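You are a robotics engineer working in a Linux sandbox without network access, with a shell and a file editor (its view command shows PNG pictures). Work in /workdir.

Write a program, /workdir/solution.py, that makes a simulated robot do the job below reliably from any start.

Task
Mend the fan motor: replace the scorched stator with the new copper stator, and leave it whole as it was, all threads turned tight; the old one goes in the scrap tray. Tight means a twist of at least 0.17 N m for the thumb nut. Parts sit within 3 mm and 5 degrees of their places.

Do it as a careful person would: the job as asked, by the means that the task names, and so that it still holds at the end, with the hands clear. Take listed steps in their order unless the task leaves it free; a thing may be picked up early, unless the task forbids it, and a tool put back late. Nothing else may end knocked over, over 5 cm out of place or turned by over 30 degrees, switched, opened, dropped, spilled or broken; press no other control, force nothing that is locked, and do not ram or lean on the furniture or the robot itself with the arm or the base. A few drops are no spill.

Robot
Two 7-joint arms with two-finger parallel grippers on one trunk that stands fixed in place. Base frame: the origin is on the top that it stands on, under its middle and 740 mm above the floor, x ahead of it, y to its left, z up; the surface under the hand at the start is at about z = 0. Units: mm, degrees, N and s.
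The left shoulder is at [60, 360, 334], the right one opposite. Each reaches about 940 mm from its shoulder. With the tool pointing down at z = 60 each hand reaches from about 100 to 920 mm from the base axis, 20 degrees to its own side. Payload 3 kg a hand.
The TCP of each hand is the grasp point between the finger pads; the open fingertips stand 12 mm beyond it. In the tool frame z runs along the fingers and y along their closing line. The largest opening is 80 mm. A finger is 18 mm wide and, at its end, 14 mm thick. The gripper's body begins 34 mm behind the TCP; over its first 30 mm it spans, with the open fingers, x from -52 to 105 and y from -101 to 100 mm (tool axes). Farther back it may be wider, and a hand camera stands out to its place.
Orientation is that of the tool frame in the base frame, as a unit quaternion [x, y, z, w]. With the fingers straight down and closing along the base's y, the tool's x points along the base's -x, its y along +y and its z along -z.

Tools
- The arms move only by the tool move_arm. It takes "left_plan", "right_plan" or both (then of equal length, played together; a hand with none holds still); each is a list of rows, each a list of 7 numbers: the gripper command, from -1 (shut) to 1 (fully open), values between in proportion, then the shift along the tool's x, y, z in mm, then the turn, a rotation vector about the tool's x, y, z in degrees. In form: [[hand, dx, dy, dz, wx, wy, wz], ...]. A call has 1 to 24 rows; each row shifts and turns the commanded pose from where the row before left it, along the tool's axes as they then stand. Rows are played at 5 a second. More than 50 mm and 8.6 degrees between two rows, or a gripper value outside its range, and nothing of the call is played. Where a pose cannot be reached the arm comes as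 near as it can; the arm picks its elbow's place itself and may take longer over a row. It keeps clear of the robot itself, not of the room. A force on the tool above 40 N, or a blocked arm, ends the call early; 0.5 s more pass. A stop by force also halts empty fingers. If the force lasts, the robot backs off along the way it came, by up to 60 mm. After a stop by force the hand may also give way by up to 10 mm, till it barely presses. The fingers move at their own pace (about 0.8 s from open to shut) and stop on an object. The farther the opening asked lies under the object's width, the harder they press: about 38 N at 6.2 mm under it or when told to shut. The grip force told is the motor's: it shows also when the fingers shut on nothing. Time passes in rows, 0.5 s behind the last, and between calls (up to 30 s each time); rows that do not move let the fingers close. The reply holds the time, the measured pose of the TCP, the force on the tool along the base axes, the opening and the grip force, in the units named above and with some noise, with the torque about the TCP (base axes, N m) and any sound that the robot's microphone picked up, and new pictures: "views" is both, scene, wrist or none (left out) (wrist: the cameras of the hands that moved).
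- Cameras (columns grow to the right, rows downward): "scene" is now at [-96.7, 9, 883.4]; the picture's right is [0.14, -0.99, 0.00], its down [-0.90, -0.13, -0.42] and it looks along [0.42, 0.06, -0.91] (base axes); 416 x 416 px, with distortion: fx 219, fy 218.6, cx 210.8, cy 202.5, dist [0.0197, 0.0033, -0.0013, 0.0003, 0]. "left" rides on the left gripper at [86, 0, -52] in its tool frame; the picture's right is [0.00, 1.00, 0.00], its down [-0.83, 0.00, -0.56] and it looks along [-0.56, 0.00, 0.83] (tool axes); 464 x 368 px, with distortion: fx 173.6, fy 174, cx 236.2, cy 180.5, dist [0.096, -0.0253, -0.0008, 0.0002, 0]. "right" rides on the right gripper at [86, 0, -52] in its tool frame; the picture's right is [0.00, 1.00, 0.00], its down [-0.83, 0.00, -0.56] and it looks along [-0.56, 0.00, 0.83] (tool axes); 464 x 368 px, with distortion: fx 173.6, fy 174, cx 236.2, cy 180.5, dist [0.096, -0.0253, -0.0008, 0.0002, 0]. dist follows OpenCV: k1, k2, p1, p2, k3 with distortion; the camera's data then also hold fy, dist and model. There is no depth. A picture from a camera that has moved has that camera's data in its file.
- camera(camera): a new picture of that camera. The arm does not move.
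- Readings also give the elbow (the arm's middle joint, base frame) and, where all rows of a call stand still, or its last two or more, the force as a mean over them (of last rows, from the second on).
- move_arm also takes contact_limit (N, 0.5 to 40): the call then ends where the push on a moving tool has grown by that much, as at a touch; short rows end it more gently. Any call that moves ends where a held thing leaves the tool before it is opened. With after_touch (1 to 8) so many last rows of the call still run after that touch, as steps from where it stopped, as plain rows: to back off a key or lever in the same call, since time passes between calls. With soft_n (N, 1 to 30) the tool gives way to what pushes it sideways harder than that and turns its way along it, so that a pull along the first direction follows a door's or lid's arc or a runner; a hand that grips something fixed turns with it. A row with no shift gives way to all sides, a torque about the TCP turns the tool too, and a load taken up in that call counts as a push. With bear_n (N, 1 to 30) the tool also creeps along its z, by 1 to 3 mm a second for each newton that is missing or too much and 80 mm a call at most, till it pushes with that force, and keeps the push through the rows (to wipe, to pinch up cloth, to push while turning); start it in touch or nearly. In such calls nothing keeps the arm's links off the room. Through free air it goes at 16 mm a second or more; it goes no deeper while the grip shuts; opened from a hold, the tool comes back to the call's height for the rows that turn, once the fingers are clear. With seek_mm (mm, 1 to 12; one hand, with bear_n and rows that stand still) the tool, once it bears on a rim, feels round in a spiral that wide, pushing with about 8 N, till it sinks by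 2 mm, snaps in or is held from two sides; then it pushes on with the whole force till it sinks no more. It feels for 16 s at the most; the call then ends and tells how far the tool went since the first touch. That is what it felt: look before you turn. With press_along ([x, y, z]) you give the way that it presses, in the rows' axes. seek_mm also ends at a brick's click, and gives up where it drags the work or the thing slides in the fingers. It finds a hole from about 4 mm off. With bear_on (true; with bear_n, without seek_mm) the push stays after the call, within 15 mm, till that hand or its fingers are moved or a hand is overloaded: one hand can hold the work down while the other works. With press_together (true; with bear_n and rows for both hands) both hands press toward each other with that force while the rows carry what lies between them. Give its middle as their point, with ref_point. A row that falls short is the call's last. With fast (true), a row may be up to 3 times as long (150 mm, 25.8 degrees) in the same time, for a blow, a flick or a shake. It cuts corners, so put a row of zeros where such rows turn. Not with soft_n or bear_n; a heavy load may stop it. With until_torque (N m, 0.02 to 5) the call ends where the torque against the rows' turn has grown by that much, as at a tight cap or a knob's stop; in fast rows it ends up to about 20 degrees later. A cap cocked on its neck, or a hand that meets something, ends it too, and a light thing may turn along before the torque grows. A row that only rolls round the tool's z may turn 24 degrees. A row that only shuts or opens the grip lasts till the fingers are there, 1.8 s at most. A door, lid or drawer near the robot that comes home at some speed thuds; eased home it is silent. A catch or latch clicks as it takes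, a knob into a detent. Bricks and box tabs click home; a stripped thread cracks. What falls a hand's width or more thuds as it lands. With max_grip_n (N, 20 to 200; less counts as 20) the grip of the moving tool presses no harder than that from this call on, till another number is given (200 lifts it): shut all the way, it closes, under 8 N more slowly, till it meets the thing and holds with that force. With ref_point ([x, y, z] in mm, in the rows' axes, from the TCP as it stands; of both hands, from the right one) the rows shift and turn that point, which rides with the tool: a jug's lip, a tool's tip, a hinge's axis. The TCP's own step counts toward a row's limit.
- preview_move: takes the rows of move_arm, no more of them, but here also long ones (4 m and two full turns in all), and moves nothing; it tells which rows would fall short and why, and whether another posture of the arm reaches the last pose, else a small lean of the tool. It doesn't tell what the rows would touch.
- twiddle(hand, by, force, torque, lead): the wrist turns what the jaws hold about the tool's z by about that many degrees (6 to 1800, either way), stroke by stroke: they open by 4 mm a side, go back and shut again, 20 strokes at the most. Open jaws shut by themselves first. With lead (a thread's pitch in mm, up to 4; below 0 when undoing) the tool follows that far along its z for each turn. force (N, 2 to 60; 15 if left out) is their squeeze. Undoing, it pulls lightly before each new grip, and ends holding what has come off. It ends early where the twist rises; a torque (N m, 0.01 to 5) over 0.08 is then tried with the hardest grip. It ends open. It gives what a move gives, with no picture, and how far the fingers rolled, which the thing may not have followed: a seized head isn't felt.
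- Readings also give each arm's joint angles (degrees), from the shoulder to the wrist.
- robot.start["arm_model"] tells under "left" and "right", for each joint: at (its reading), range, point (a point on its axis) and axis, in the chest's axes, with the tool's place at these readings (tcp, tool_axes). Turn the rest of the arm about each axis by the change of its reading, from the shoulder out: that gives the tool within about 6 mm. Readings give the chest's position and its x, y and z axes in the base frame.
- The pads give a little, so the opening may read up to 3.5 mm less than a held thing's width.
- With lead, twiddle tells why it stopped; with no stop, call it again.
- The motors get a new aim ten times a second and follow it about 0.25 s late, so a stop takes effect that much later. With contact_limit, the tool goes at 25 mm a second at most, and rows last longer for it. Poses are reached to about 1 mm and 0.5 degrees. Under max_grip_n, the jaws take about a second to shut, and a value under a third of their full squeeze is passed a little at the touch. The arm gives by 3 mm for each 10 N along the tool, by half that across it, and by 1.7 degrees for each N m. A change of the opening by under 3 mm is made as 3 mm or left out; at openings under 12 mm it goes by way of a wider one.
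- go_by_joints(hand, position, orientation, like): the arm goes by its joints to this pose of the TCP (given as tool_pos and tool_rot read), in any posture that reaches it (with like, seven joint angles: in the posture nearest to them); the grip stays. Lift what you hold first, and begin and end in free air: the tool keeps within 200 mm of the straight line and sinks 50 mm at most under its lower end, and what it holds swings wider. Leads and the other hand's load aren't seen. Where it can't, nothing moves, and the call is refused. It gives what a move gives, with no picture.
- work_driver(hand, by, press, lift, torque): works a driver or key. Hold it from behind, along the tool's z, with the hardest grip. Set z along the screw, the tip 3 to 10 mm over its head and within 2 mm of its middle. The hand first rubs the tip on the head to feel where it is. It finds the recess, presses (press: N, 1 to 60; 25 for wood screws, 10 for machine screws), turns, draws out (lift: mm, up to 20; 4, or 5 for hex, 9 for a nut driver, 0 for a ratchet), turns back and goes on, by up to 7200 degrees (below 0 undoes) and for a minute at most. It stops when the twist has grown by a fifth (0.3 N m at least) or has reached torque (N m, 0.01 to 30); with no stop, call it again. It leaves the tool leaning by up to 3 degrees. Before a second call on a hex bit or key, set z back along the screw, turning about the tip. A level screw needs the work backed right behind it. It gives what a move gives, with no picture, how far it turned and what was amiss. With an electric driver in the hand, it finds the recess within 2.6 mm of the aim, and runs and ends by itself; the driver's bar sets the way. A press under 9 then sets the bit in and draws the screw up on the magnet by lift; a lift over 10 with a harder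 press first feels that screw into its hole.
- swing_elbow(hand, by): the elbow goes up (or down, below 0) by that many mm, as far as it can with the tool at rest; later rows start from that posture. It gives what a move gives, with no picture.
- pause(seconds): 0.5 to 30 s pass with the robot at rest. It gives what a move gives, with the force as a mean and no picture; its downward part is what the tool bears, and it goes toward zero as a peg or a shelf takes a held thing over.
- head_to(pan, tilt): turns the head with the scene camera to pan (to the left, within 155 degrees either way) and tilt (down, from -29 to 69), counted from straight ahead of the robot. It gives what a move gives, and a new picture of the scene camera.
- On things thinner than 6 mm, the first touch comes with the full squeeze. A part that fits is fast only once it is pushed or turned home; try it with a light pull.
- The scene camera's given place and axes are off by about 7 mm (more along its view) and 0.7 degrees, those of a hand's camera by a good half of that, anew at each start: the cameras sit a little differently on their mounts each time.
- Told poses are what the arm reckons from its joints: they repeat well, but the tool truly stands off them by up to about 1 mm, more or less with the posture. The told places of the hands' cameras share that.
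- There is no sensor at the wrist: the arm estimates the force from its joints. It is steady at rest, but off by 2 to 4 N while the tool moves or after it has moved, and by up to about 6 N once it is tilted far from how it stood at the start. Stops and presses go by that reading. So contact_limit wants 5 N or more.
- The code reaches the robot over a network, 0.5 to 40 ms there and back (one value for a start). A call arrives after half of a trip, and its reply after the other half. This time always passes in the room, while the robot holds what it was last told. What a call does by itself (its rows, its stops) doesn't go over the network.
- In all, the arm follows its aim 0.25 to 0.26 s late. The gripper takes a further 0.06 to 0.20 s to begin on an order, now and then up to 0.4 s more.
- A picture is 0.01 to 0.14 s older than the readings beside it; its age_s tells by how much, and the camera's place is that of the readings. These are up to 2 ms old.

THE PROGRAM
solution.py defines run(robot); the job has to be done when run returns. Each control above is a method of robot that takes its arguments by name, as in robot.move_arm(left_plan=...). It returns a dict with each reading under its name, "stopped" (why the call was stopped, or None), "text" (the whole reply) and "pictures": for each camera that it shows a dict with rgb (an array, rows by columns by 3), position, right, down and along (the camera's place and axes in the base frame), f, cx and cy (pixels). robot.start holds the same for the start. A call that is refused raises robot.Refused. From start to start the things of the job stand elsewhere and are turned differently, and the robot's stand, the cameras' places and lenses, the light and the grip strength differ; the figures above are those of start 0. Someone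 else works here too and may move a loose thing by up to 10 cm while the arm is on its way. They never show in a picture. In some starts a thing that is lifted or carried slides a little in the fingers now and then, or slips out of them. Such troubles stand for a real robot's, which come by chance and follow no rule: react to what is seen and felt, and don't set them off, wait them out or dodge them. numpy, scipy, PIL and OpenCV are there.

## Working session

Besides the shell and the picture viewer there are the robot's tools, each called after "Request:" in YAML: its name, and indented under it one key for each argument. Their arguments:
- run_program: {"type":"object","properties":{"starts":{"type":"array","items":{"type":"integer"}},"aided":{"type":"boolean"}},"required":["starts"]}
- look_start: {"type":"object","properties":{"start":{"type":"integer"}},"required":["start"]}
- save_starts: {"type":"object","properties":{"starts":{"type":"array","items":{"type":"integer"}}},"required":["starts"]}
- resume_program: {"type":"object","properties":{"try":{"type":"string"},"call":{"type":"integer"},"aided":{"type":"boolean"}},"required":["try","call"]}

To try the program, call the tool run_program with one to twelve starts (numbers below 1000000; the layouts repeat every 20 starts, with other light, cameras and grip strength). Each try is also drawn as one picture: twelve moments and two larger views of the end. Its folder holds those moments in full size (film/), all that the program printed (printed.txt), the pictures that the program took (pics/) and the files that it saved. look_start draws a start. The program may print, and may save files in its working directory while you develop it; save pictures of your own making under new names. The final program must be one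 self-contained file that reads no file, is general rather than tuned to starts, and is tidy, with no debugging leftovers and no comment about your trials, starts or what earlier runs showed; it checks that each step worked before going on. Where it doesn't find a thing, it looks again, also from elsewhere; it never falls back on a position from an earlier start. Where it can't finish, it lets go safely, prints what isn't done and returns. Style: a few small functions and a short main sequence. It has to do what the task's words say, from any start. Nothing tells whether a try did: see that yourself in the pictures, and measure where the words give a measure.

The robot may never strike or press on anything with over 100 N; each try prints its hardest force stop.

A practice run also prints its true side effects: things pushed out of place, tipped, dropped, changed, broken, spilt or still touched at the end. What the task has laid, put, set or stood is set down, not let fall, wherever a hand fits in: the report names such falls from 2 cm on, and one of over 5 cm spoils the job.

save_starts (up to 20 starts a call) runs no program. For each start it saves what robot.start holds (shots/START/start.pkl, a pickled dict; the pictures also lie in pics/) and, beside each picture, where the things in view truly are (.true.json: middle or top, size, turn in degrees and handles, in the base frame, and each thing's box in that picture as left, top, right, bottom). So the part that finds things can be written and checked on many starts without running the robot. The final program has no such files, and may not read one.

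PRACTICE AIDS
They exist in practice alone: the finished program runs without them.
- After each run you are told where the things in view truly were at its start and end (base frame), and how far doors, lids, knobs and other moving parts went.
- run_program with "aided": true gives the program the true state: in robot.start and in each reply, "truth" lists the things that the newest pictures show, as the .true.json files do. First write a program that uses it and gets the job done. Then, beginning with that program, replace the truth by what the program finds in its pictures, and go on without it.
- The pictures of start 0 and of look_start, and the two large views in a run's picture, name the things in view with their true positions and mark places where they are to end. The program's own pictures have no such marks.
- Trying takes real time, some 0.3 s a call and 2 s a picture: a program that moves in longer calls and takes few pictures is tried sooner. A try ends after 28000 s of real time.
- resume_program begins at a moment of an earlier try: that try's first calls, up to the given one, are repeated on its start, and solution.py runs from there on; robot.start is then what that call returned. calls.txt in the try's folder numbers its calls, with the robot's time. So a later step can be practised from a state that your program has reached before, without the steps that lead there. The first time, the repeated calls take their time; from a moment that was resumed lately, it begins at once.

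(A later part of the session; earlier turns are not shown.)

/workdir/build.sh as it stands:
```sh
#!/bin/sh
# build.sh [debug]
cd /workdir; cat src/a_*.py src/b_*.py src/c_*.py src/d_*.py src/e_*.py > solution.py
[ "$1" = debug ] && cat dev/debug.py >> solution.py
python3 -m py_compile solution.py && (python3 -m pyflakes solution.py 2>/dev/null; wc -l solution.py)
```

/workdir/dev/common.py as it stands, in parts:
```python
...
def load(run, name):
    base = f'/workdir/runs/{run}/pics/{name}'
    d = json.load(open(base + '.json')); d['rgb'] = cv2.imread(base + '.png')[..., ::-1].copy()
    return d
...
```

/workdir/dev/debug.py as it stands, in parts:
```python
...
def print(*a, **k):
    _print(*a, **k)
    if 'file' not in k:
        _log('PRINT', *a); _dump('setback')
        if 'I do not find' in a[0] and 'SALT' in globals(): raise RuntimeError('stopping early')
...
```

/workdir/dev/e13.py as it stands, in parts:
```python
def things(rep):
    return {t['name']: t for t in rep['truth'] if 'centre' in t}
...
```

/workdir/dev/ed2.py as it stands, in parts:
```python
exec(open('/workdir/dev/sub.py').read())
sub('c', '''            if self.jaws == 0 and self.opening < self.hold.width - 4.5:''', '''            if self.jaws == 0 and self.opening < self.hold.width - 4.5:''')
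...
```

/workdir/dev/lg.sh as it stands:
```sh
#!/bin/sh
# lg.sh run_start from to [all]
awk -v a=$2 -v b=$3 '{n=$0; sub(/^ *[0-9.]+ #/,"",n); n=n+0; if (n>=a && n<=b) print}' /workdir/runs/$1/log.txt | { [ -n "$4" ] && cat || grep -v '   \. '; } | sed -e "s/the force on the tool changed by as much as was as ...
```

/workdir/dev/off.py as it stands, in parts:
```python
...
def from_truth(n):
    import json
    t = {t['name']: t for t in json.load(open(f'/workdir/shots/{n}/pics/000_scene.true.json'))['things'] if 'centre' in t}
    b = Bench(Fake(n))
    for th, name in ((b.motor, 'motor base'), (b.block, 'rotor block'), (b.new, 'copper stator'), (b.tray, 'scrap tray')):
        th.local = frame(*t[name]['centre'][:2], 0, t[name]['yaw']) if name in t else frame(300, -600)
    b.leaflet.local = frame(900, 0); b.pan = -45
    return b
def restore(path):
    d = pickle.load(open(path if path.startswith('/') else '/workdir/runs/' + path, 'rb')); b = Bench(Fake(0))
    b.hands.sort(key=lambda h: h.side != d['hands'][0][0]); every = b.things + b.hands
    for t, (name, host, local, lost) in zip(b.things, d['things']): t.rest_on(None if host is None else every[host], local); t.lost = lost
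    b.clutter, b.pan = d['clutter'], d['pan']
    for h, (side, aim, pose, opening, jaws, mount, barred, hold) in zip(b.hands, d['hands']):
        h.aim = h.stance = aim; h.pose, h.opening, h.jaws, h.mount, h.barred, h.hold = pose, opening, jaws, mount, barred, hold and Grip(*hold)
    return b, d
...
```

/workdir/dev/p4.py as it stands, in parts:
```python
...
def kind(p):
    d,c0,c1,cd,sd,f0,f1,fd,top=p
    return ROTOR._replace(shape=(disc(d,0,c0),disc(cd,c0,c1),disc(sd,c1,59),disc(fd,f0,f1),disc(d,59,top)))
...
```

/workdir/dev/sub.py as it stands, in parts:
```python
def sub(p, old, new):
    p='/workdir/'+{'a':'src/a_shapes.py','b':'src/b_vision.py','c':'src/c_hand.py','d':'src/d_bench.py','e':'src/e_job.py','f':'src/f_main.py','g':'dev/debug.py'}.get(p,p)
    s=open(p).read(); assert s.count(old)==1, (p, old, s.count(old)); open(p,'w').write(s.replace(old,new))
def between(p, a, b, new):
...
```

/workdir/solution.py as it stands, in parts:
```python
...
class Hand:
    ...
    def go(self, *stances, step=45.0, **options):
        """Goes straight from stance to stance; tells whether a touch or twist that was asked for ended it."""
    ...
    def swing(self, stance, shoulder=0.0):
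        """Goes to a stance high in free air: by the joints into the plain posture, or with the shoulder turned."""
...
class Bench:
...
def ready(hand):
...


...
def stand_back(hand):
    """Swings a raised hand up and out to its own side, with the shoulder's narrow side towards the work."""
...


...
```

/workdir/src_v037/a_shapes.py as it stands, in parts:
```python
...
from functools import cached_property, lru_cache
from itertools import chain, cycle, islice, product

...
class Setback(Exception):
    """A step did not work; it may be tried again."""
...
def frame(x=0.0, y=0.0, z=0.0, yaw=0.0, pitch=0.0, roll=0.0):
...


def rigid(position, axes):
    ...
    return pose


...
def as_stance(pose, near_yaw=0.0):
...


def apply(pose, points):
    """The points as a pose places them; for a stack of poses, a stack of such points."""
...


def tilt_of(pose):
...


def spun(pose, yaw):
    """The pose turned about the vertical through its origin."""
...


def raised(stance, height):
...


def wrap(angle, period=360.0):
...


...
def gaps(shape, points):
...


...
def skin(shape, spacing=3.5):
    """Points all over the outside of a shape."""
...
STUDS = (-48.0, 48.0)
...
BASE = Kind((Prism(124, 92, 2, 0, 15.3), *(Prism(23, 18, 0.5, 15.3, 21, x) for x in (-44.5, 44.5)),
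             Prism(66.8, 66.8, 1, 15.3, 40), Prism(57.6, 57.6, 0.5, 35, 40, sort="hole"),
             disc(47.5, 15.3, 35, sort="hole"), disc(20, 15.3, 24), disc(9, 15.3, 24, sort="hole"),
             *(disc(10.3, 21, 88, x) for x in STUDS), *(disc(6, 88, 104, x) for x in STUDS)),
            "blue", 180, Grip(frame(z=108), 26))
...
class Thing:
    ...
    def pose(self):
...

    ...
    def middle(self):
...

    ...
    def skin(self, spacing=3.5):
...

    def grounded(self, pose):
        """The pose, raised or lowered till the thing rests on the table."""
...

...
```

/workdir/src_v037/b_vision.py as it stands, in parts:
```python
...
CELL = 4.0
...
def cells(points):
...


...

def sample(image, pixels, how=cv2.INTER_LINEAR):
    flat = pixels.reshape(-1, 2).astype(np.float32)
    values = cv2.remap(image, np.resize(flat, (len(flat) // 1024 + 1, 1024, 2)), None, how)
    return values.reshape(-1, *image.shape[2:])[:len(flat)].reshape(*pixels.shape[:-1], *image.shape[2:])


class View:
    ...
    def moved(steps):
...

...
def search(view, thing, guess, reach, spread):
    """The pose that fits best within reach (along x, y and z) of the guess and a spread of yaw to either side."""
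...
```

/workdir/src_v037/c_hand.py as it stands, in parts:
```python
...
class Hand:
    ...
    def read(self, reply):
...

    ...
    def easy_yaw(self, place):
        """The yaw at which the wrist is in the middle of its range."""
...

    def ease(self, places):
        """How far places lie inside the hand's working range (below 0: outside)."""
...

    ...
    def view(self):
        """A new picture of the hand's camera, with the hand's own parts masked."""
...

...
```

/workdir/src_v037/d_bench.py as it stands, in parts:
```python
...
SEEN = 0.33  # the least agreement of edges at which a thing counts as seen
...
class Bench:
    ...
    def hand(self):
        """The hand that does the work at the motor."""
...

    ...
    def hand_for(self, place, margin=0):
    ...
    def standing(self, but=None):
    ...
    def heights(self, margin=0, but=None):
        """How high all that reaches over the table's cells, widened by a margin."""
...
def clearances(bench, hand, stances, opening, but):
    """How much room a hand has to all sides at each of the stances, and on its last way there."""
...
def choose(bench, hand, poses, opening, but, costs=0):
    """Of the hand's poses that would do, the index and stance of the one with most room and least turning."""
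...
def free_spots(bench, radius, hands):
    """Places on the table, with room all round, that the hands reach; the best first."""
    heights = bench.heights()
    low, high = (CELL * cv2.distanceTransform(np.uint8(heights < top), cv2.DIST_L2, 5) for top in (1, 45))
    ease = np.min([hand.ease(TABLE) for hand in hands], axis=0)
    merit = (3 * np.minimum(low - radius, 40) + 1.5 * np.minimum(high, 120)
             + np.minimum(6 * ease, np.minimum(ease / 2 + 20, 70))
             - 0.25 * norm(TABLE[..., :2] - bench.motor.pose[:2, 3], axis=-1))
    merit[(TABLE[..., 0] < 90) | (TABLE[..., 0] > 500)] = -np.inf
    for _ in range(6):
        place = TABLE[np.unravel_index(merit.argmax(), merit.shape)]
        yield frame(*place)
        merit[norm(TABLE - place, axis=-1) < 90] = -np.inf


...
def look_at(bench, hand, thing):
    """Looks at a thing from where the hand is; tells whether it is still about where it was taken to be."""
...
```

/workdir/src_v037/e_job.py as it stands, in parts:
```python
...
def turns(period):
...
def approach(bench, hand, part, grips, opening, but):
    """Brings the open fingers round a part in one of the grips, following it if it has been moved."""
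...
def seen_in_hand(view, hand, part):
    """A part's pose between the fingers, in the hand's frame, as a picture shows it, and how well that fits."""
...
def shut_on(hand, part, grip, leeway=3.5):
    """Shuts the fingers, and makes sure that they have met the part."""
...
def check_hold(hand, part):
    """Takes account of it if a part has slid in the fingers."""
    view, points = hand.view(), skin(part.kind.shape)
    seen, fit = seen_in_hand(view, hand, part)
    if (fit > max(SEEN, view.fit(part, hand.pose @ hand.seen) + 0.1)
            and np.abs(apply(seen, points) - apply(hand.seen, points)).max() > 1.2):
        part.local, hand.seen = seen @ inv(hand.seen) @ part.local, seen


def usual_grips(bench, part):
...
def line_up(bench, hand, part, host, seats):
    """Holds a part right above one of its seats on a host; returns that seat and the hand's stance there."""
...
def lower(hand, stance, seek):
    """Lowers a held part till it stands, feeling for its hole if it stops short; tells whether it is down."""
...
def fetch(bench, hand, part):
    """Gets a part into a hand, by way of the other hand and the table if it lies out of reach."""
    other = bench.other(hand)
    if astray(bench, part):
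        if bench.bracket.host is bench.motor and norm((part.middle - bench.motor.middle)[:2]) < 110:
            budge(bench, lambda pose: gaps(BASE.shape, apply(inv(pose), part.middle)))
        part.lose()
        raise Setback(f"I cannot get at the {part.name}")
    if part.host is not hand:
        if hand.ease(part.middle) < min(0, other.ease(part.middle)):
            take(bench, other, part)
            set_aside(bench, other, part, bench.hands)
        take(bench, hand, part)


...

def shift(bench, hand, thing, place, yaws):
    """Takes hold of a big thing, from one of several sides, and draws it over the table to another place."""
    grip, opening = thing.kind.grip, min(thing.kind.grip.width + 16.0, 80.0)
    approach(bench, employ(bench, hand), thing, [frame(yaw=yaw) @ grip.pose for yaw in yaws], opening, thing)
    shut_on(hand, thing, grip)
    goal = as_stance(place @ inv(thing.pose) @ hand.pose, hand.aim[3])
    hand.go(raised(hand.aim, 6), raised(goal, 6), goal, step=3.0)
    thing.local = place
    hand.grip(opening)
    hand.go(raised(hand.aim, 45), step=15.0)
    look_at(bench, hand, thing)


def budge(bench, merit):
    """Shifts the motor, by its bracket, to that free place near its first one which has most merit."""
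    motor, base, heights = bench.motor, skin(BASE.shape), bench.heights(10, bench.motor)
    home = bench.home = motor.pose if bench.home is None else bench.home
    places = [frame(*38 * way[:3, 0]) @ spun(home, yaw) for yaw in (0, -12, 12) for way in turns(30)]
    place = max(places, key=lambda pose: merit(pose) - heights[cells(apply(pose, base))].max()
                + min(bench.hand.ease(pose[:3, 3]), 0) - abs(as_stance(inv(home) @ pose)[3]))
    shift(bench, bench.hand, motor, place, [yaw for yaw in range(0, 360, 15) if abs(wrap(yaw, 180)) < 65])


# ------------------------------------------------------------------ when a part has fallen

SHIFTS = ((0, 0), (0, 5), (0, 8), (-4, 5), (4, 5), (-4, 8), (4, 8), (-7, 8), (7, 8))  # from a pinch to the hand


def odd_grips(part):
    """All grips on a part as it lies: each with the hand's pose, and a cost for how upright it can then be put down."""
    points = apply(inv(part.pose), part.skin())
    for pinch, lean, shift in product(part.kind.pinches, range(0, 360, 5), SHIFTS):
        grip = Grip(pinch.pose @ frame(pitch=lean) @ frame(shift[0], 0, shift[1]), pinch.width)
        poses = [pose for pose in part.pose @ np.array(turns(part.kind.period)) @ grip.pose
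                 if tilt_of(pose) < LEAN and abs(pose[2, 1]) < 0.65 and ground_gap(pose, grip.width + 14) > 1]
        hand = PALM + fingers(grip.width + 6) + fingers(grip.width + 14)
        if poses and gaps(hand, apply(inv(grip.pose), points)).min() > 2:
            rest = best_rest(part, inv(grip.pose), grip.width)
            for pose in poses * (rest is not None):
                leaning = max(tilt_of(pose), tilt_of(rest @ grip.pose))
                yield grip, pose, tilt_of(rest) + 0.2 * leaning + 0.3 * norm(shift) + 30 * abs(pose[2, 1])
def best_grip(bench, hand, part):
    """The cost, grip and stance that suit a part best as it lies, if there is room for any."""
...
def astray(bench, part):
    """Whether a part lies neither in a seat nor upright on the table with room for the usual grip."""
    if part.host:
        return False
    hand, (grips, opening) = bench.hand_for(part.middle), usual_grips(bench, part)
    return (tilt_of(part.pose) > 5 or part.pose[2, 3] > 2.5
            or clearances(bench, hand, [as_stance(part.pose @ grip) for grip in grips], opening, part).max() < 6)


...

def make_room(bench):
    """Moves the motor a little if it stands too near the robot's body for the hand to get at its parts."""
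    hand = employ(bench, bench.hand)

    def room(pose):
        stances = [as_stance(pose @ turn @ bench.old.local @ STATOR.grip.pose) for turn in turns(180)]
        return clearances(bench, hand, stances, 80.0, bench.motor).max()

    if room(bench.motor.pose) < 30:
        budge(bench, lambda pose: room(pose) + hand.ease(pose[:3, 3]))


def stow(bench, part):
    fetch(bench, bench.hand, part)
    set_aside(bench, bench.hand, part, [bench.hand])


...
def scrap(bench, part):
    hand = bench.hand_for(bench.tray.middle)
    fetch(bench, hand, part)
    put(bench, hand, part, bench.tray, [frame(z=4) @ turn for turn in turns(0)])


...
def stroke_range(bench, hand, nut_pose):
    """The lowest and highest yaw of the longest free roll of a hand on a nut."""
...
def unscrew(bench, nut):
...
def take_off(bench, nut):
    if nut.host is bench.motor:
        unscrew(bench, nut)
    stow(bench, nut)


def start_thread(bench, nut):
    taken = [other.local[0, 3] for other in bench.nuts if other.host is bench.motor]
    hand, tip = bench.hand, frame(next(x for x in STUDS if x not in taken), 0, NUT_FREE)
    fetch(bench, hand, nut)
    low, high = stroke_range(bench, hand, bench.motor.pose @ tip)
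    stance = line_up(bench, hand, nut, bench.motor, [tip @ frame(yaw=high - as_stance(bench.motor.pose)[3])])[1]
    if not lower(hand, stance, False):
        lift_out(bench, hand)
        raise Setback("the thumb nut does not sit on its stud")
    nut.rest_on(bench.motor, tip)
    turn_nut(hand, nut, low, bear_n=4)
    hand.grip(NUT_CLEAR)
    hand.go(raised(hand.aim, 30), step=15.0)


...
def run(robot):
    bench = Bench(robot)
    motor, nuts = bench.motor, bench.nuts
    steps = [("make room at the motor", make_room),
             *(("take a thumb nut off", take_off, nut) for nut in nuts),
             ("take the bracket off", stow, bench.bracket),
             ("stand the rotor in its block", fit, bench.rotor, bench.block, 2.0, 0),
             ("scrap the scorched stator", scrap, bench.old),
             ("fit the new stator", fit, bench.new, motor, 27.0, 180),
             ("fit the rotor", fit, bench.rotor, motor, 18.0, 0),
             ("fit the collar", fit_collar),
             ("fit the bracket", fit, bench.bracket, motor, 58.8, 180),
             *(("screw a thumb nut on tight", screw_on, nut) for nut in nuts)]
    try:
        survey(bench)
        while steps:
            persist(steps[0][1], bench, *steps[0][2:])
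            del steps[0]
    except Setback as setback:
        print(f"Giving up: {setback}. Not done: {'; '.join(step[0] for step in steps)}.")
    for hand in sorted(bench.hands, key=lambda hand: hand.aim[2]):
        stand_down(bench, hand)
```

View /workdir/runs/037_start59/film.png

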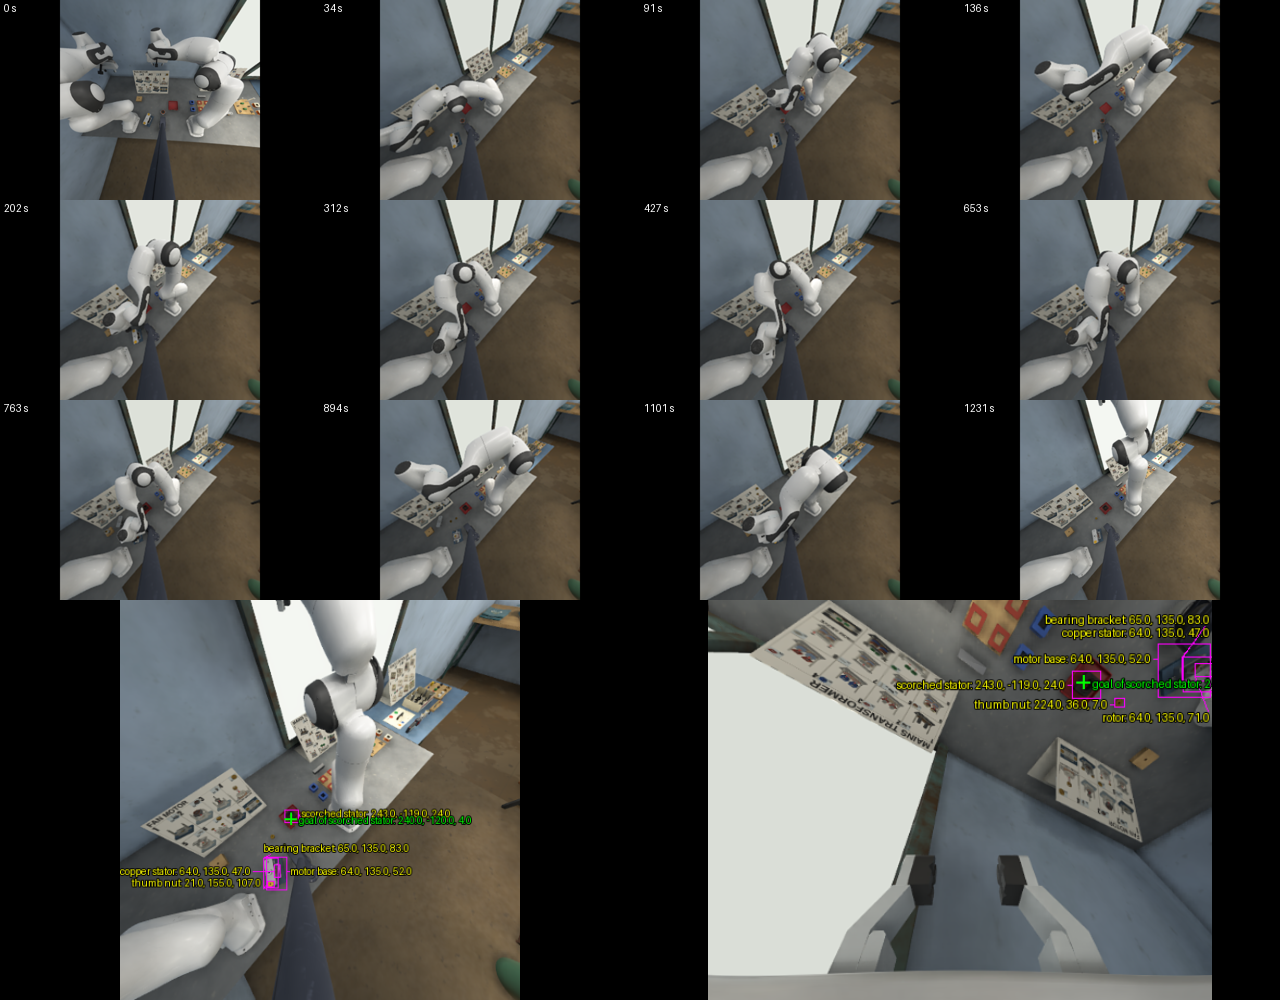

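```bash
cd /workdir; cat > dev/t66.py <<'E'
exec(open('/workdir/dev/off.py').read())
import json
for n in range(20):
    b = from_truth(n); b.hands.sort(key=lambda hand: -min(hand.ease(t.pose[:3, 3]) for t in (b.motor, b.block))); b.pan=-45 if b.motor.pose[1,3]>0 else 45
    t = {t['name']: t for t in json.load(open(f'/workdir/shots/{n}/pics/000_scene.true.json'))['things'] if 'centre' in t}
    if 'fan motor leaflet' in t:
        L=t['fan motor leaflet']; b.leaflet.local=b.leaflet.grounded(frame(L['centre'][0]-23,L['centre'][1],0,L['yaw'],0,60.5))
    high=CELL*cv2.distanceTransform(np.uint8(b.heights(0,b.motor)<130),cv2.DIST_L2,5)
    P=np.array([x.middle for x in b.nuts])
    print(n,b.hand.side,as_stance(b.motor.pose)[[0,1,3]],'high',high[cells(P)],'ease',b.hand.ease(P),'leaf' in ' '.join(t))
E
python3 dev/t66.py
```

```text
0 right [ 255.  141. -132.] high [191.9 202.1] ease [ 91.9 102.3] True
1 right [325. -93. -94.] high [212. 224.] ease [118.7  46.3] True
2 right [329.  26. -60.] high [192. 148.] ease [181.5 157.2] True
3 right [ 328.   31. -117.] high [160. 200.] ease [207.3 131.5] True
4 right [ 350.   82. -113.] high [166.4 208. ] ease [187.3 186.5] True
5 right [150.  51. -80.] high [146.2 140. ] ease [74.2 81.8] True
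6 right [321. 120. -59.] high [207.9 212. ] ease [108.8 200.8] True
7 right [ 188.  139. -115.] high [128.7 166.2] ease [31.3 85.6] True
8 right [180.  77. -97.] high [163.  158.4] ease [ 66.9 110.7] True
9 right [326. -10. -86.] high [208.8 200. ] ease [181.8 109.8] True
10 right [ 166.   67. -113.] high [172.6 129.6] ease [78.3 97.6] True
11 right [ 310.  105. -103.] high [184. 200.] ease [133.7 185.1] True
12 right [357.  27. -81.] high [240. 220.] ease [206.7 161.1] True
13 right [ 247.  115. -148.] high [213.6 202.2] ease [116.3 107.5] True
14 right [154. 110. -64.] high [118.2 166.2] ease [ 19.3 114.9] True
15 right [ 200.   91. -140.] high [196.6 152.7] ease [ 96.6 117.1] True
16 right [372.  55. -39.] high [248.8 183.9] ease [188.5 224.7] True
17 right [ 317.   25. -149.] high [188.8 256.8] ease [211.7 125. ] True
18 right [229. 136. -65.] high [131.9 226.2] ease [ 33.9 127.7] True
19 right [ 47. 167. -19.] high [ 84.7 110.4] ease [-13.3  11.1] True
```

```bash
cd /workdir; grep -h "go_b" runs/03[3-7]_start*/log.txt | grep '74[0-9]\.[0-9], ' | python3 -c "
import sys,re,collections
c=collections.Counter()
for l in sys.stdin:
    q=eval(re.search(r' q (\[.*?\])',l).group(1)); side=l.split('. ')[1][0] if False else ('l' if 'left' in l else 'r')
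    c[(side,q[0]//10*10)]+=1
print(sorted(c.items()))"; grep -n "go_b" runs/037_start52/log.txt | sed 's/  */ /g' | cut -c1-200 | head -12; W=230 dev/lg.sh 037_start52 0 5 all
```

```text
[(('l', -10), 4), (('l', 0), 1), (('l', 10), 1), (('l', 20), 2), (('l', 30), 8), (('l', 40), 28), (('l', 50), 45), (('r', -10), 4), (('r', 0), 8), (('r', 20), 7), (('r', 30), 7), (('r', 40), 95), (('r', 50), 122)]
2: 4.2 #2 . r go_b 0 {'hand': 'right'} [467.8, -468.8, 744.4, 29.9, 0.1, -0.1] o 79.9 F [-0.2, 0.9, -0.4] Tz 0.09 q [48, 0, -62, 52, 0, 128, -44] 
4: 8.0 #4 . l go_b 0 {'hand': 'left'} [468.0, 469.4, 744.0, -29.9, -0.2, -0.2] o 79.9 F [0.7, 0.4, 1.3] Tz -0.11 q [-4, 0, -10, 52, 0, 127, -44] 
12: 17.3 #7 . r go_b 0 {'hand': 'right'} [269.4, 0.0, 399.9, 104.8, 0.1, -0.2] o 79.9 F [0.1, 0.0, -1.3] Tz 0.01 q [58, -25, 1, 134, 0, 70, -45] 
44: 84.8 #30 . r go_b 0 {'hand': 'right'} [259.6, -118.9, 220.1, 116.4, 0.2, 0.0] o 79.9 F [1.3, 1.5, 0.1] Tz -0.02 q [50, -32, 0, 168, 0, 44, -65] 
118: 194.6 #100 . r go_b 0 {'hand': 'right'} [350.7, 75.4, 220.0, -141.2, 0.0, 0.0] o 21.6 F [0.5, 0.5, -1.0] Tz -0.03 q [53, 4, 3, 130, 0, 44, -162] 
306: 442.9 #260 . r go_b 0 {'hand': 'right'} [269.7, 0.1, 399.4, 105.0, 0.0, -0.2] o 77.8 F [1.1, 0.8, 0.6] Tz 0.1 q [58, -25, 1, 134, 0, 70, -45] 
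308: 447.0 #262 . r go_b 0 {'hand': 'right'} [467.8, -468.8, 744.1, 30.0, -0.1, -0.0] o 77.8 F [0.5, 2.1, -1.7] Tz 0.06 q [49, 0, -63, 52, 0, 127, -44] 
309: 450.2 #263 . r go_b 0 {'hand': 'right'} [269.4, 0.1, 400.0, 104.8, 0.1, -0.1] o 77.8 F [0.9, 1.1, -0.1] Tz 0.11 q [58, -25, 1, 134, 0, 71, -45] 
316: 466.9 #269 . r go_b 0 {'hand': 'right'} [467.6, -469.2, 743.9, 30.0, -0.2, -0.1] o 77.8 F [0.0, 1.8, -1.9] Tz 0.08 q [49, -1, -63, 52, 0, 127, -44] 
317: 470.1 #270 . r go_b 0 {'hand': 'right'} [269.2, 0.0, 400.1, 104.6, 0.2, -0.1] o 77.8 F [0.4, 0.7, -0.5] Tz 0.0 q [58, -25, 1, 134, 0, 71, -45] 
324: 486.8 #276 . r go_b 0 {'hand': 'right'} [468.3, -468.7, 743.9, 30.1, 0.1, 0.3] o 77.8 F [0.4, 3.1, -1.6] Tz 0.02 q [52, 0, -67, 52, 0, 128, -45] 
325: 489.9 #277 . r go_b 0 {'hand': 'right'} [270.0, 0.3, 400.1, 104.8, 0.3, -0.0] o 77.8 F [-0.5, 0.9, -1.1] Tz 0.09 q [58, -25, 0, 134, 0, 71, -45] 
 1.1 #1 r move 3 [483.5 -224.2 400.2 0.1 -0.1 0.1] o 79.9 F [0.1 1.2 -0.4] Tz -0.11 q [1 -21 14 130 5 70 13] 
 4.2 #2 r go_b 0 {'hand': 'right'} [467.8 -468.8 744.4 29.9 0.1 -0.1] o 79.9 F [-0.2 0.9 -0.4] Tz 0.09 q [48 0 -62 52 0 128 -44] 
 5.2 #3 l move 2 [600.8 205.6 400.0 0.0 0.0 0.0] o 79.9 F [0.0 -1.3 0.0] Tz 0.0 q [11 0 4 108 0 71 15] 
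 8.0 #4 l go_b 0 {'hand': 'left'} [468.0 469.4 744.0 -29.9 -0.2 -0.2] o 79.9 F [0.7 0.4 1.3] Tz -0.11 q [-4 0 -10 52 0 127 -44] 
 9.1 #5 pick_out leaflet True [0.94 0.29] [582.6 149.7 132. -92.4 -0. 60.5] -
 9.1 #5 pick_out scrap tray True [0.88] [ 282.4 -163.7 0. -90.7 -0. 0. ] -
 9.1 #5 pick_out motor True [0.45 0.24 0.07 0.08] [349.9 31.3 -0. -81. 0. 0. ] err [-7.1 4.3 -0. ] yaw -0.0 tilt 0
 9.1 #5 pick_out rotor block True [0.82 0.35] [352. 270.7 -0. -90. 0. -0. ] -
 9.1 #5 pick_out new stator True [0.51 0.23] [138.1 227. -0. -76.4 0. -0. ] err [ 1.1 -3. -0. ] yaw -22.4 tilt 0
```

```bash
cd /workdir; ./build.sh; cp solution.py dev/solution_plain_037.py; cat >> solution.py <<'E'


def run(robot):
    bench = Bench(robot)
    for hand in bench.hands:
        hand.go(np.r_[hand.aim[:2], max(hand.aim[2], 400.0), hand.aim[3:]])
        out = []
        for k in range(4):
            stand_back(hand); out.append(np.round(hand.joints[:3]).tolist())
        print(hand.side, out)
        for _ in range(2):
            hand.swing(ready(hand)); out = []
            for k in range(3):
                stand_back(hand); out.append(np.round(hand.joints[:3]).tolist())
            print(hand.side, out)
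E
```

```text
1644 solution.py
```

Request:
run_program:
  starts: [52,57,39]
  aided: true

```text
start 52: the program ran to its end; ended at 48 s after 26 calls; force stops 0; side effects: none; picture: runs/038_start52/film.png
truly, at the start (base frame, mm): motor base middle [357.0, 27.0, 52.0], turned -81.0 degrees; copper stator middle [137.0, 230.0, 20.0], turned -144.0 degrees; rotor middle [357.0, 27.0, 71.0], turned -81.0 degrees; bearing bracket middle [357.0, 27.0, 82.0], turned -81.0 degrees; thumb nut middle [350.0, 75.0, 101.0], turned -81.0 degrees; thumb nut middle [364.0, -20.0, 101.0], turned -81.0 degrees; scorched stator middle [357.0, 27.0, 47.0], turned -81.0 degrees; scrap top [290.0, -170.0, 4.0], turned -90.0 degrees; fan motor leaflet middle [614.0, 145.0, 133.0], turned -92.0 degrees; scrap tray middle [290.0, -170.0, 11.0], turned -90.0 degrees; primary coil middle [340.0, -405.0, 14.0], turned -90.0 degrees; rotor block middle [360.0, 270.0, 10.0], turned -90.0 degrees; primary coil middle [250.0, -405.0, 14.0], turned -90.0 degrees; fibre spacer middle [342.0, -498.0, 20.0], turned -90.0 degrees; iron yoke middle [430.0, -540.0, 12.0], turned -90.0 degrees
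truly, at the end (base frame, mm): motor base middle [357.0, 27.0, 52.0], turned -81.0 degrees; copper stator middle [137.0, 230.0, 20.0], turned -144.0 degrees; rotor middle [357.0, 27.0, 71.0], turned -81.0 degrees; bearing bracket middle [357.0, 27.0, 82.0], turned -81.0 degrees; thumb nut middle [350.0, 75.0, 101.0], turned -81.0 degrees; thumb nut middle [364.0, -20.0, 101.0], turned -81.0 degrees; scorched stator middle [357.0, 27.0, 47.0], turned -81.0 degrees; scrap top [290.0, -170.0, 4.0], turned -90.0 degrees
right [[52.0, -0.0, -66.0], [51.0, -0.0, -66.0], [51.0, -0.0, -66.0], [51.0, -0.0, -66.0]]
right [[52.0, -1.0, -66.0], [52.0, -0.0, -66.0], [52.0, -0.0, -66.0]]
right [[47.0, 0.0, -62.0], [47.0, 0.0, -62.0], [47.0, 0.0, -62.0]]
left [[-4.0, -0.0, -11.0], [-4.0, -0.0, -11.0], [-4.0, -0.0, -11.0], [-4.0, -0.0, -11.0]]
left [[53.0, -1.0, -66.0], [53.0, -1.0, -66.0], [53.0, -1.0, -66.0]]
left [[51.0, -1.0, -65.0], [51.0, -1.0, -65.0], [51.0, -1.0, -65.0]]

start 57: the program ran to its end; ended at 45 s after 26 calls; force stops 0; side effects: none; picture: runs/038_start57/film.png
truly, at the start (base frame, mm): motor base middle [317.0, 25.0, 52.0], turned -149.0 degrees; copper stator middle [161.0, -117.0, 20.0], turned -32.0 degrees; bearing bracket middle [317.0, 25.0, 82.0], turned -149.0 degrees; thumb nut middle [358.0, 50.0, 101.0], turned -149.0 degrees; thumb nut middle [276.0, 0.0, 101.0], turned -149.0 degrees; scorched stator middle [317.0, 25.0, 47.0], turned -149.0 degrees; scrap top [290.0, -170.0, 4.0], turned -90.0 degrees; fan motor leaflet middle [588.0, 162.0, 133.0], turned -97.0 degrees; rotor block middle [360.0, 270.0, 10.0], turned -90.0 degrees; primary coil middle [340.0, -405.0, 14.0], turned -90.0 degrees; scrap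 tray middle [290.0, -170.0, 11.0], turned -90.0 degrees; fibre spacer middle [342.0, -498.0, 20.0], turned -90.0 degrees; primary coil middle [250.0, -405.0, 14.0], turned -90.0 degrees; iron yoke middle [430.0, -540.0, 12.0], turned -90.0 degrees
truly, at the end (base frame, mm): motor base middle [317.0, 25.0, 52.0], turned -149.0 degrees; copper stator middle [161.0, -117.0, 20.0], turned -32.0 degrees; rotor middle [317.0, 25.0, 71.0], turned -149.0 degrees; bearing bracket middle [317.0, 25.0, 82.0], turned -149.0 degrees; thumb nut middle [358.0, 50.0, 101.0], turned -149.0 degrees; thumb nut middle [276.0, 0.0, 101.0], turned -149.0 degrees; scorched stator middle [317.0, 25.0, 47.0], turned -149.0 degrees; scrap top [290.0, -170.0, 4.0], turned -90.0 degrees
right [[53.0, 0.0, -68.0], [53.0, 0.0, -68.0], [53.0, 0.0, -68.0], [53.0, 0.0, -68.0]]
right [[49.0, -0.0, -63.0], [49.0, -0.0, -64.0], [49.0, -0.0, -64.0]]
right [[50.0, 1.0, -67.0], [50.0, 1.0, -67.0], [50.0, 1.0, -67.0]]
left [[23.0, 0.0, -38.0], [23.0, -0.0, -38.0], [23.0, -0.0, -38.0], [23.0, -0.0, -38.0]]
left [[54.0, -0.0, -69.0], [54.0, 0.0, -70.0], [54.0, 0.0, -70.0]]
left [[51.0, -0.0, -66.0], [51.0, -0.0, -66.0], [51.0, -0.0, -66.0]]

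start 39: the program ran to its end; ended at 44 s after 26 calls; force stops 0; side effects: none; picture: runs/038_start39/film.png
truly, at the start (base frame, mm): motor base middle [47.0, 167.0, 52.0], turned -19.0 degrees; copper stator middle [144.0, 1.0, 20.0], turned -136.0 degrees; bearing bracket middle [47.0, 167.0, 82.0], turned -19.0 degrees; thumb nut middle [2.0, 183.0, 101.0], turned -19.0 degrees; thumb nut middle [92.0, 152.0, 101.0], turned -19.0 degrees; scorched stator middle [47.0, 167.0, 47.0], turned -19.0 degrees; scrap top [240.0, -120.0, 4.0], turned -90.0 degrees; fan motor leaflet middle [502.0, 158.0, 133.0], turned -88.0 degrees; rotor block middle [310.0, 320.0, 10.0], turned -90.0 degrees
truly, at the end (base frame, mm): motor base middle [47.0, 167.0, 52.0], turned -19.0 degrees; copper stator middle [144.0, 1.0, 20.0], turned -136.0 degrees; rotor middle [47.0, 167.0, 71.0], turned -19.0 degrees; bearing bracket middle [47.0, 167.0, 82.0], turned -19.0 degrees; thumb nut middle [2.0, 183.0, 101.0], turned -19.0 degrees; thumb nut middle [92.0, 152.0, 101.0], turned -19.0 degrees; scorched stator middle [47.0, 167.0, 47.0], turned -19.0 degrees; scrap top [240.0, -120.0, 4.0], turned -90.0 degrees
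right [[47.0, -0.0, -62.0], [47.0, -0.0, -62.0], [47.0, -0.0, -62.0], [47.0, -0.0, -62.0]]
right [[47.0, -0.0, -62.0], [47.0, -0.0, -62.0], [47.0, -0.0, -62.0]]
right [[51.0, 1.0, -67.0], [51.0, 1.0, -67.0], [51.0, 1.0, -67.0]]
left [[48.0, -0.0, -63.0], [48.0, -0.0, -63.0], [48.0, -0.0, -63.0], [48.0, -0.0, -63.0]]
left [[55.0, -1.0, -68.0], [54.0, 0.0, -69.0], [54.0, 0.0, -69.0]]
left [[50.0, 1.0, -66.0], [50.0, 0.0, -65.0], [50.0, 0.0, -65.0]]
```

```bash
cd /workdir; cat > dev/p38.py <<'E'
exec(open('/workdir/dev/sub.py').read())
sub('d', '''        stand_back(hand)
    missing = bench.standing()''', '''        stand_back(hand)
    for hand in bench.hands:
        if hand.joints[0] < 40:  # the shoulder has not turned; coming from the middle, it does
            hand.swing(ready(hand))
            stand_back(hand)
    missing = bench.standing()''')
sub('d', '''    heights = bench.heights()
    low, high = (CELL * cv2.distanceTransform(np.uint8(heights < top), cv2.DIST_L2, 5) for top in (1, 45))
''', '''    low, high = (distances(bench.heights() > top) for top in (1, 45))
''')
sub('b', '''def sample(image''', '''def distances(taken):
    """How far each of the table's cells lies from those that are taken."""
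    return CELL * cv2.distanceTransform(np.uint8(~taken), cv2.DIST_L2, 5)


def sample(image''')
sub('e', '''    view, points = hand.view(), skin(part.kind.shape)
    seen, fit = seen_in_hand(view, hand, part)
    if (fit > max(SEEN, view.fit(part, hand.pose @ hand.seen) + 0.1)
            and np.abs(apply(seen, points) - apply(hand.seen, points)).max() > 1.2):''',
'''    view, points = hand.view(), skin(part.kind.shape)
    seen, fit = seen_in_hand(view, hand, part)
    blur = 2.6 if part.kind.colour == "brass" else 1.2
    if (fit > max(SEEN, view.fit(part, hand.pose @ hand.seen) + 0.1)
            and np.abs(apply(seen, points) - apply(hand.seen, points)).max() > blur):''')
sub('e', '''    hand, (grips, opening) = bench.hand_for(part.middle), usual_grips(bench, part)
    return (tilt_of(part.pose) > 5 or part.pose[2, 3] > 2.5
''', '''    hand, (grips, opening) = bench.hand_for(part.middle), usual_grips(bench, part)
    return (tilt_of(part.pose) > 5 or part.pose[2, 3] + bench.heights(but=part)[cells(part.middle)] > 6
''')
sub('e', '''        if bench.bracket.host is bench.motor and norm((part.middle - bench.motor.middle)[:2]) < 110:
            budge(bench, lambda pose: gaps(BASE.shape, apply(inv(pose), part.middle)))
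''', '''        if bench.bracket.host is bench.motor and norm((part.middle - bench.motor.middle)[:2]) < 200:
            budge(bench, lambda places: np.minimum(norm(places[:, :2, 3] - part.middle[:2], axis=1), 260)
                  + 3 * np.minimum(spare_room(bench, places), 10))
''')
between('e', 'def shift(', '# ------------------------------------------------------------------ when a part has fallen', '''def shift(bench, hand, thing, place, yaws):
    """Takes hold of a big thing, from one of several sides, and draws it over the table to another place."""
    grip, opening = thing.kind.grip, min(thing.kind.grip.width + 16.0, 80.0)
    grips = np.array([frame(yaw=yaw) @ grip.pose for yaw in yaws])
    room = np.min([clearances(bench, hand, [as_stance(pose) for pose in frame(*back) @ place @ grips], opening, thing)
                   for back in np.outer((0, 0.3, 0.6), (thing.pose - place)[:3, 3])], axis=0)
    approach(bench, employ(bench, hand), thing, grips[room >= min(room.max() - 5, 20)], opening, thing)
    shut_on(hand, thing, grip)
    held = inv(hand.pose) @ thing.pose
    goal = as_stance(place @ inv(held), hand.aim[3])
    try:
        hand.go(raised(hand.aim, 6), raised(goal, 6), goal, step=4.0)
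    finally:
        thing.local = thing.grounded(frame(*as_stance(hand.pose @ held)[:4]))
    hand.grip(opening)
    hand.go(raised(hand.aim, 45), step=15.0)
    look_at(bench, hand, thing)


def spare_room(bench, places):
    """How much more room than it needs the hand has at the studs, with the motor at each of the places."""
    studs = apply(places, np.outer(STUDS, (1, 0, 0)))
    tall = distances(bench.heights(but=bench.motor) > 130)
    return np.minimum(tall[cells(studs)] - 110, bench.hand.ease(studs) - 10).min(-1)


def budge(bench, merit):
    """Draws the motor, by its bracket, along a free way to the place that has most merit for least way."""
    motor, heights = bench.motor, bench.heights(5, bench.motor)
    bench.home = motor.pose if bench.home is None else bench.home
    start, places = rigid(motor.pose[:3, 3], bench.home[:3, :3]), [motor.pose]
    for way in turns(6):
        places += takewhile(lambda place: heights[cells(apply(place, skin(BASE.shape, 8.0)))].max() < 1,
                            (frame(*length * way[:3, 0]) @ start for length in range(20, 260, 10)))
    best = np.argmax(merit(np.array(places)) - [0.2 * norm((place - start)[:2, 3]) for place in places])
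    if best:
        shift(bench, bench.hand, motor, places[best], [yaw for yaw in range(0, 360, 15) if abs(wrap(yaw, 180)) < 65])


def make_room(bench):
    """Draws the motor clear if it stands too near something tall for the hand to work at it."""
    employ(bench, bench.hand)
    if spare_room(bench, bench.motor.pose) < 0:
        budge(bench, lambda places: np.minimum(spare_room(bench, places), 60))


def put_back(bench):
    """Draws the motor back to its place, if it had to be moved."""
    def away():
        change = as_stance(inv(bench.home) @ bench.motor.pose)
        return norm(change[:2]) > 35 or abs(wrap(change[3], 180)) > 22

    if bench.home is not None and away():
        budge(bench, lambda places: -np.maximum(norm((places - bench.home)[:, :2, 3], axis=1), 20))
        if away():
            raise Setback("the motor is not back in its place")


''')
between('e', '''def make_room(bench):
    """Moves the motor a little''', 'def stow(', '')
sub('e', '''    if nut.host is bench.motor:
        unscrew(bench, nut)
    stow''', '''    if nut.host is bench.motor:
        make_room(bench)
        unscrew(bench, nut)
    stow''')
sub('e', '''    hand = bench.hand
    if nut.host is not bench.motor:
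        start_thread''', '''    hand = bench.hand
    make_room(bench)
    if nut.host is not bench.motor:
        start_thread''')
sub('e', '''    steps = [("make room at the motor", make_room),
             *(("take''', '''    steps = [*(("take''')
sub('e', '''screw_on, nut) for nut in nuts)]''', '''screw_on, nut) for nut in nuts),
             ("put the motor back in its place", put_back)]''')
sub('e', '''    stance = line_up(bench, hand, nut, bench.motor, [tip @ frame(yaw=high - as_stance(bench.motor.pose)[3])])[1]
    if not lower(hand, stance, False):
        lift_out''', '''    stance = line_up(bench, hand, nut, bench.motor, [tip @ frame(yaw=low - as_stance(bench.motor.pose)[3])])[1]
    if lower(hand, stance, False):  # turned backwards under a light push, the nut settles on its stud
        hand.go(np.r_[hand.aim[:3], high, hand.aim[4:]], bear_n=4)
    if abs(hand.stance[2] - stance[2]) > 3:
        lift_out''')
sub('a', 'islice, product', 'islice, product, takewhile')
E
python3 dev/p38.py; cat > dev/t61.py <<'E'
exec(open('/workdir/dev/off.py').read())
b = from_truth(19); b.hands.sort(key=lambda hand: -min(hand.ease(t.pose[:3, 3]) for t in (b.motor, b.block))); b.pan=-45
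b.leaflet.local=b.leaflet.grounded(frame(474,165,0,-89,0,60.5))
def employ(bench, hand): return hand
def shift(bench, hand, thing, place, yaws):
    grip, opening = thing.kind.grip, min(thing.kind.grip.width + 16.0, 80.0)
    grips = np.array([frame(yaw=yaw) @ grip.pose for yaw in yaws])
    room = np.min([clearances(bench, hand, [as_stance(pose) for pose in frame(*back) @ place @ grips], opening, thing)
                   for back in np.outer((0, 0.3, 0.6), (thing.pose - place)[:3, 3])], axis=0)
    i,st=choose(bench,hand,[thing.pose@g for g in grips[room >= min(room.max() - 5, 20)]],opening,thing)
    thing.local = place
    print(as_stance(place)[:4], 'grip yaw',st[3].round(), 'room', room.max().round(), clearances(bench,hand,[st],opening,thing), spare_room(bench,place).round(), [np.ptp(stroke_range(b, hand, n.pose)) for n in b.nuts], end=' | ')
p0 = b.motor.local
for dx,dy,dyaw in [(0,0,0),(-1,0,0),(1,1,0),(10,0,0),(0,10,0),(0,0,20),(0,0,-20), (10,10,40),(60,0,0),(60,60,0)]:
    b.motor.local = frame(dx,dy)@spun(p0,dyaw); b.home=None; t=time.time()
    print((dx,dy,dyaw), end=' '); make_room(b); put_back(b); print('%.1f'%(time.time()-t))
E
python3 dev/t61.py
```

```text
(0, 0, 0) [211.4  93.8   0.  -19. ] grip yaw 41.0 room 36.0 [36.] 61.0 [np.float64(235.0), np.float64(235.0)] | [ 65.3 158.9   0.  -19. ] grip yaw 26.0 room 36.0 [36.] -22.0 [np.float64(105.0), np.float64(235.00000000000003)] | 0.7
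(-1, 0, 0) [210.4  93.8   0.  -19. ] grip yaw 41.0 room 36.0 [36.] 60.0 [np.float64(235.0), np.float64(235.0)] | [ 64.3 158.9   0.  -19. ] grip yaw 26.0 room 36.0 [36.] -22.0 [np.float64(105.0), np.float64(235.0)] | 0.6
(1, 1, 0) [221.6  90.7   0.  -19. ] grip yaw 41.0 room 36.0 [36.] 64.0 [np.float64(235.0), np.float64(235.0)] | [ 66.3 159.9   0.  -19. ] grip yaw 41.0 room 36.0 [36.] -22.0 [np.float64(105.0), np.float64(234.99999999999997)] | 0.6
(10, 0, 0) [221.4  93.8   0.  -19. ] grip yaw 41.0 room 36.0 [36.] 64.0 [np.float64(234.99999999999997), np.float64(235.0)] | [ 75.3 158.9   0.  -19. ] grip yaw 41.0 room 36.0 [36.] -24.0 [np.float64(105.0), np.float64(235.0)] | 0.6
(0, 10, 0) [220.2  77.    0.  -19. ] grip yaw 41.0 room 36.0 [36.] 61.0 [np.float64(235.0), np.float64(235.0)] | [ 64.3 167.    0.  -19. ] grip yaw 41.0 room 36.0 [36.] -30.0 [np.float64(95.0), np.float64(235.0)] | 0.6
(0, 0, 20) [218.2 111.4   0.    1. ] grip yaw 46.0 room 36.0 [36.] 59.0 [np.float64(234.99999999999997), np.float64(235.0)] | [ 66.  160.8   0.    1. ] grip yaw 31.0 room 36.0 [36.] -10.0 [np.float64(70.0), np.float64(234.99999999999997)] | 0.6
(0, 0, -20) [202.9  77.    0.  -39. ] grip yaw 81.0 room 36.0 [36.] 60.0 [np.float64(235.0), np.float64(235.0)] | [ 64.3 157.    0.  -39. ] grip yaw 21.0 room 36.0 [36.] -36.0 [np.float64(80.0), np.float64(235.0)] | 0.6
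(10, 10, 40) [218.7 124.5   0.   21. ] grip yaw 51.0 room 36.0 [36.] 63.0 [np.float64(235.0), np.float64(235.0)] | [ 76.  170.8   0.   21. ] grip yaw 51.0 room 36.0 [36.] -28.0 [np.float64(205.0), np.float64(90.0)] | 0.6
(60, 0, 0) [212.2  90.6   0.  -19. ] grip yaw 101.0 room 36.0 [36.] 61.0 [np.float64(235.0), np.float64(235.0)] | [123.2 155.2   0.  -19. ] grip yaw 26.0 room 36.0 [36.] -22.0 [np.float64(105.0), np.float64(235.0)] | 0.6
(60, 60, 0) 0.0
```

```bash
cd /workdir; cat > dev/p39.py <<'E'
exec(open('/workdir/dev/sub.py').read())
between('e', 'def budge(', 'def make_room(', '''def budge(bench, merit):
    """Draws the motor, by its bracket, along a free way to a place of much merit that is not crowded or far off."""
    motor, heights = bench.motor, bench.heights(5, bench.motor)
    bench.home = motor.pose if bench.home is None else bench.home
    start, places = rigid(motor.pose[:3, 3], bench.home[:3, :3]), [motor.pose]
    for way in turns(6):
        places += takewhile(lambda place: heights[cells(apply(place, skin(BASE.shape, 8.0)))].max() < 1,
                            (frame(*length * way[:3, 0]) @ start for length in range(20, 260, 10)))
    spots = np.array(places)[:, :3, 3]
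    best = np.argmax(merit(np.array(places)) + np.minimum(distances(heights > 1)[cells(spots)], 130)
                     - 0.2 * norm(spots - spots[0], axis=1))
    if best:
        shift(bench, bench.hand, motor, places[best], [yaw for yaw in range(0, 360, 15) if abs(wrap(yaw, 180)) < 65])


''')
sub('e', 'lambda places: -np.maximum(norm(', 'lambda places: -3 * np.maximum(norm(')
E
python3 dev/p39.py; python3 dev/t61.py | sed 's/np.float64//g' | cut -c1-200; cat > dev/t67.py <<'E'
exec(open('/workdir/dev/off.py').read())
b,d=restore('037_start57/nogrip_0439.pkl'); part=b.things[d['part']]
def shift(bench, hand, thing, place, yaws):
    print(as_stance(thing.pose), '->', as_stance(place)); thing.local=place
try: fetch(b,b.hand,part)
except Setback as e: print(e)
part.lost=False
print(best_grip(b,b.hand,part))
opts=list(odd_grips(part)); hand=b.hand
st=np.array([as_stance(p,hand.easy_yaw(p[:3,3])) for g,p,c in opts])
room=clearances(b,hand,st,37,part); print(np.sort(room)[-10:]); print(st[np.argsort(room)[-5:]])
E
python3 dev/t67.py
```

```text
(0, 0, 0) [262.2 121.3   0.  -19. ] grip yaw 41.0 room 36.0 [36.] 58.0 [(234.99999999999997), (235.0)] | [ 66.6 162.8   0.  -19. ] grip yaw 41.0 room 36.0 [36.] -26.0 [(100.0), (235.0)] | 0.7
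(-1, 0, 0) [261.2 121.3   0.  -19. ] grip yaw 41.0 room 36.0 [36.] 58.0 [(235.0), (235.0)] | [ 65.6 162.8   0.  -19. ] grip yaw 41.0 room 36.0 [36.] -26.0 [(100.0), (235.0)] | 0.6
(1, 1, 0) [263.2 122.3   0.  -19. ] grip yaw 41.0 room 36.0 [36.] 57.0 [(235.0), (235.0)] | [ 67.6 163.8   0.  -19. ] grip yaw 41.0 room 36.0 [36.] -27.0 [(95.0), (235.0)] | 0.6
(10, 0, 0) [262.4 123.3   0.  -19. ] grip yaw 41.0 room 36.0 [36.] 57.0 [(235.0), (235.0)] | [ 76.6 162.8   0.  -19. ] grip yaw 41.0 room 36.0 [36.] -28.0 [(95.0), (235.0)] | 0.6
(0, 10, 0) [256.2 109.    0.  -19. ] grip yaw 41.0 room 36.0 [36.] 66.0 [(235.0), (235.0)] | [ 41.  154.8   0.  -19. ] grip yaw 26.0 room 36.0 [36.] -13.0 [(40.0), (235.0)] | 0.6
(0, 0, 20) [252.4 123.3   0.    1. ] grip yaw 46.0 room 36.0 [36.] 62.0 [(235.00000000000003), (235.0)] | [ 66.6 162.8   0.    1. ] grip yaw 31.0 room 36.0 [36.] -10.0 [(45.0), (235.0)] | 0.6
(0, 0, -20) [262.2 121.3   0.  -39. ] grip yaw 81.0 room 36.0 [36.] 54.0 [(235.0), (235.0)] | [ 66.6 162.8   0.  -39. ] grip yaw 81.0 room 36.0 [36.] -40.0 [(75.0), (235.0)] | 0.6
(10, 10, 40) [242.8 137.5   0.   21. ] grip yaw 51.0 room 36.0 [36.] 65.0 [(235.0), (235.0)] | [ 53.9 157.4   0.   21. ] grip yaw 36.0 room 36.0 [36.] -33.0 [(90.0), (105.0)] | 0.6
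(60, 0, 0) [259.2 117.6   0.  -19. ] grip yaw 101.0 room 36.0 [36.] 62.0 [(235.0), (235.0)] | [112.4 148.7   0.  -19. ] grip yaw 26.0 room 36.0 [36.] -14.0 [(115.0), (235.0)] | 0.6
(60, 60, 0) 0.0
[ 318.1   23.9    0.  -148.4   -0.    -0. ] -> [ 208.1   23.9    0.  -148.4   -0.    -0. ]
I cannot get at the thumb nut
(np.float64(5.1890445975940445), Grip(pose=array([[ 1. ,  0. , -0.2, -8.3],
       [ 0. ,  1. ,  0. ,  0. ],
       [ 0.2,  0. ,  1. , 17.7],
       [ 0. ,  0. ,  0. ,  1. ]]), width=23), array([457.6,  41.4,  17.9,   0. , -10. ,   0. ]))
[4.7 4.9 5.3 5.3 5.3 5.3 5.6 6.1 6.2 6.7]
[[457.6  41.4  14.9   0.  -10.    0. ]
 [457.4  43.6  17.2 -15.  -15.    0. ]
 [457.6  41.4  17.9   0.  -10.    0. ]
 [457.1  41.4  17.2   0.  -15.    0. ]
 [456.6  41.4  16.4   0.  -20.    0. ]]
```

```bash
cd /workdir; ./build.sh debug
```

```text
1776 solution.py
```

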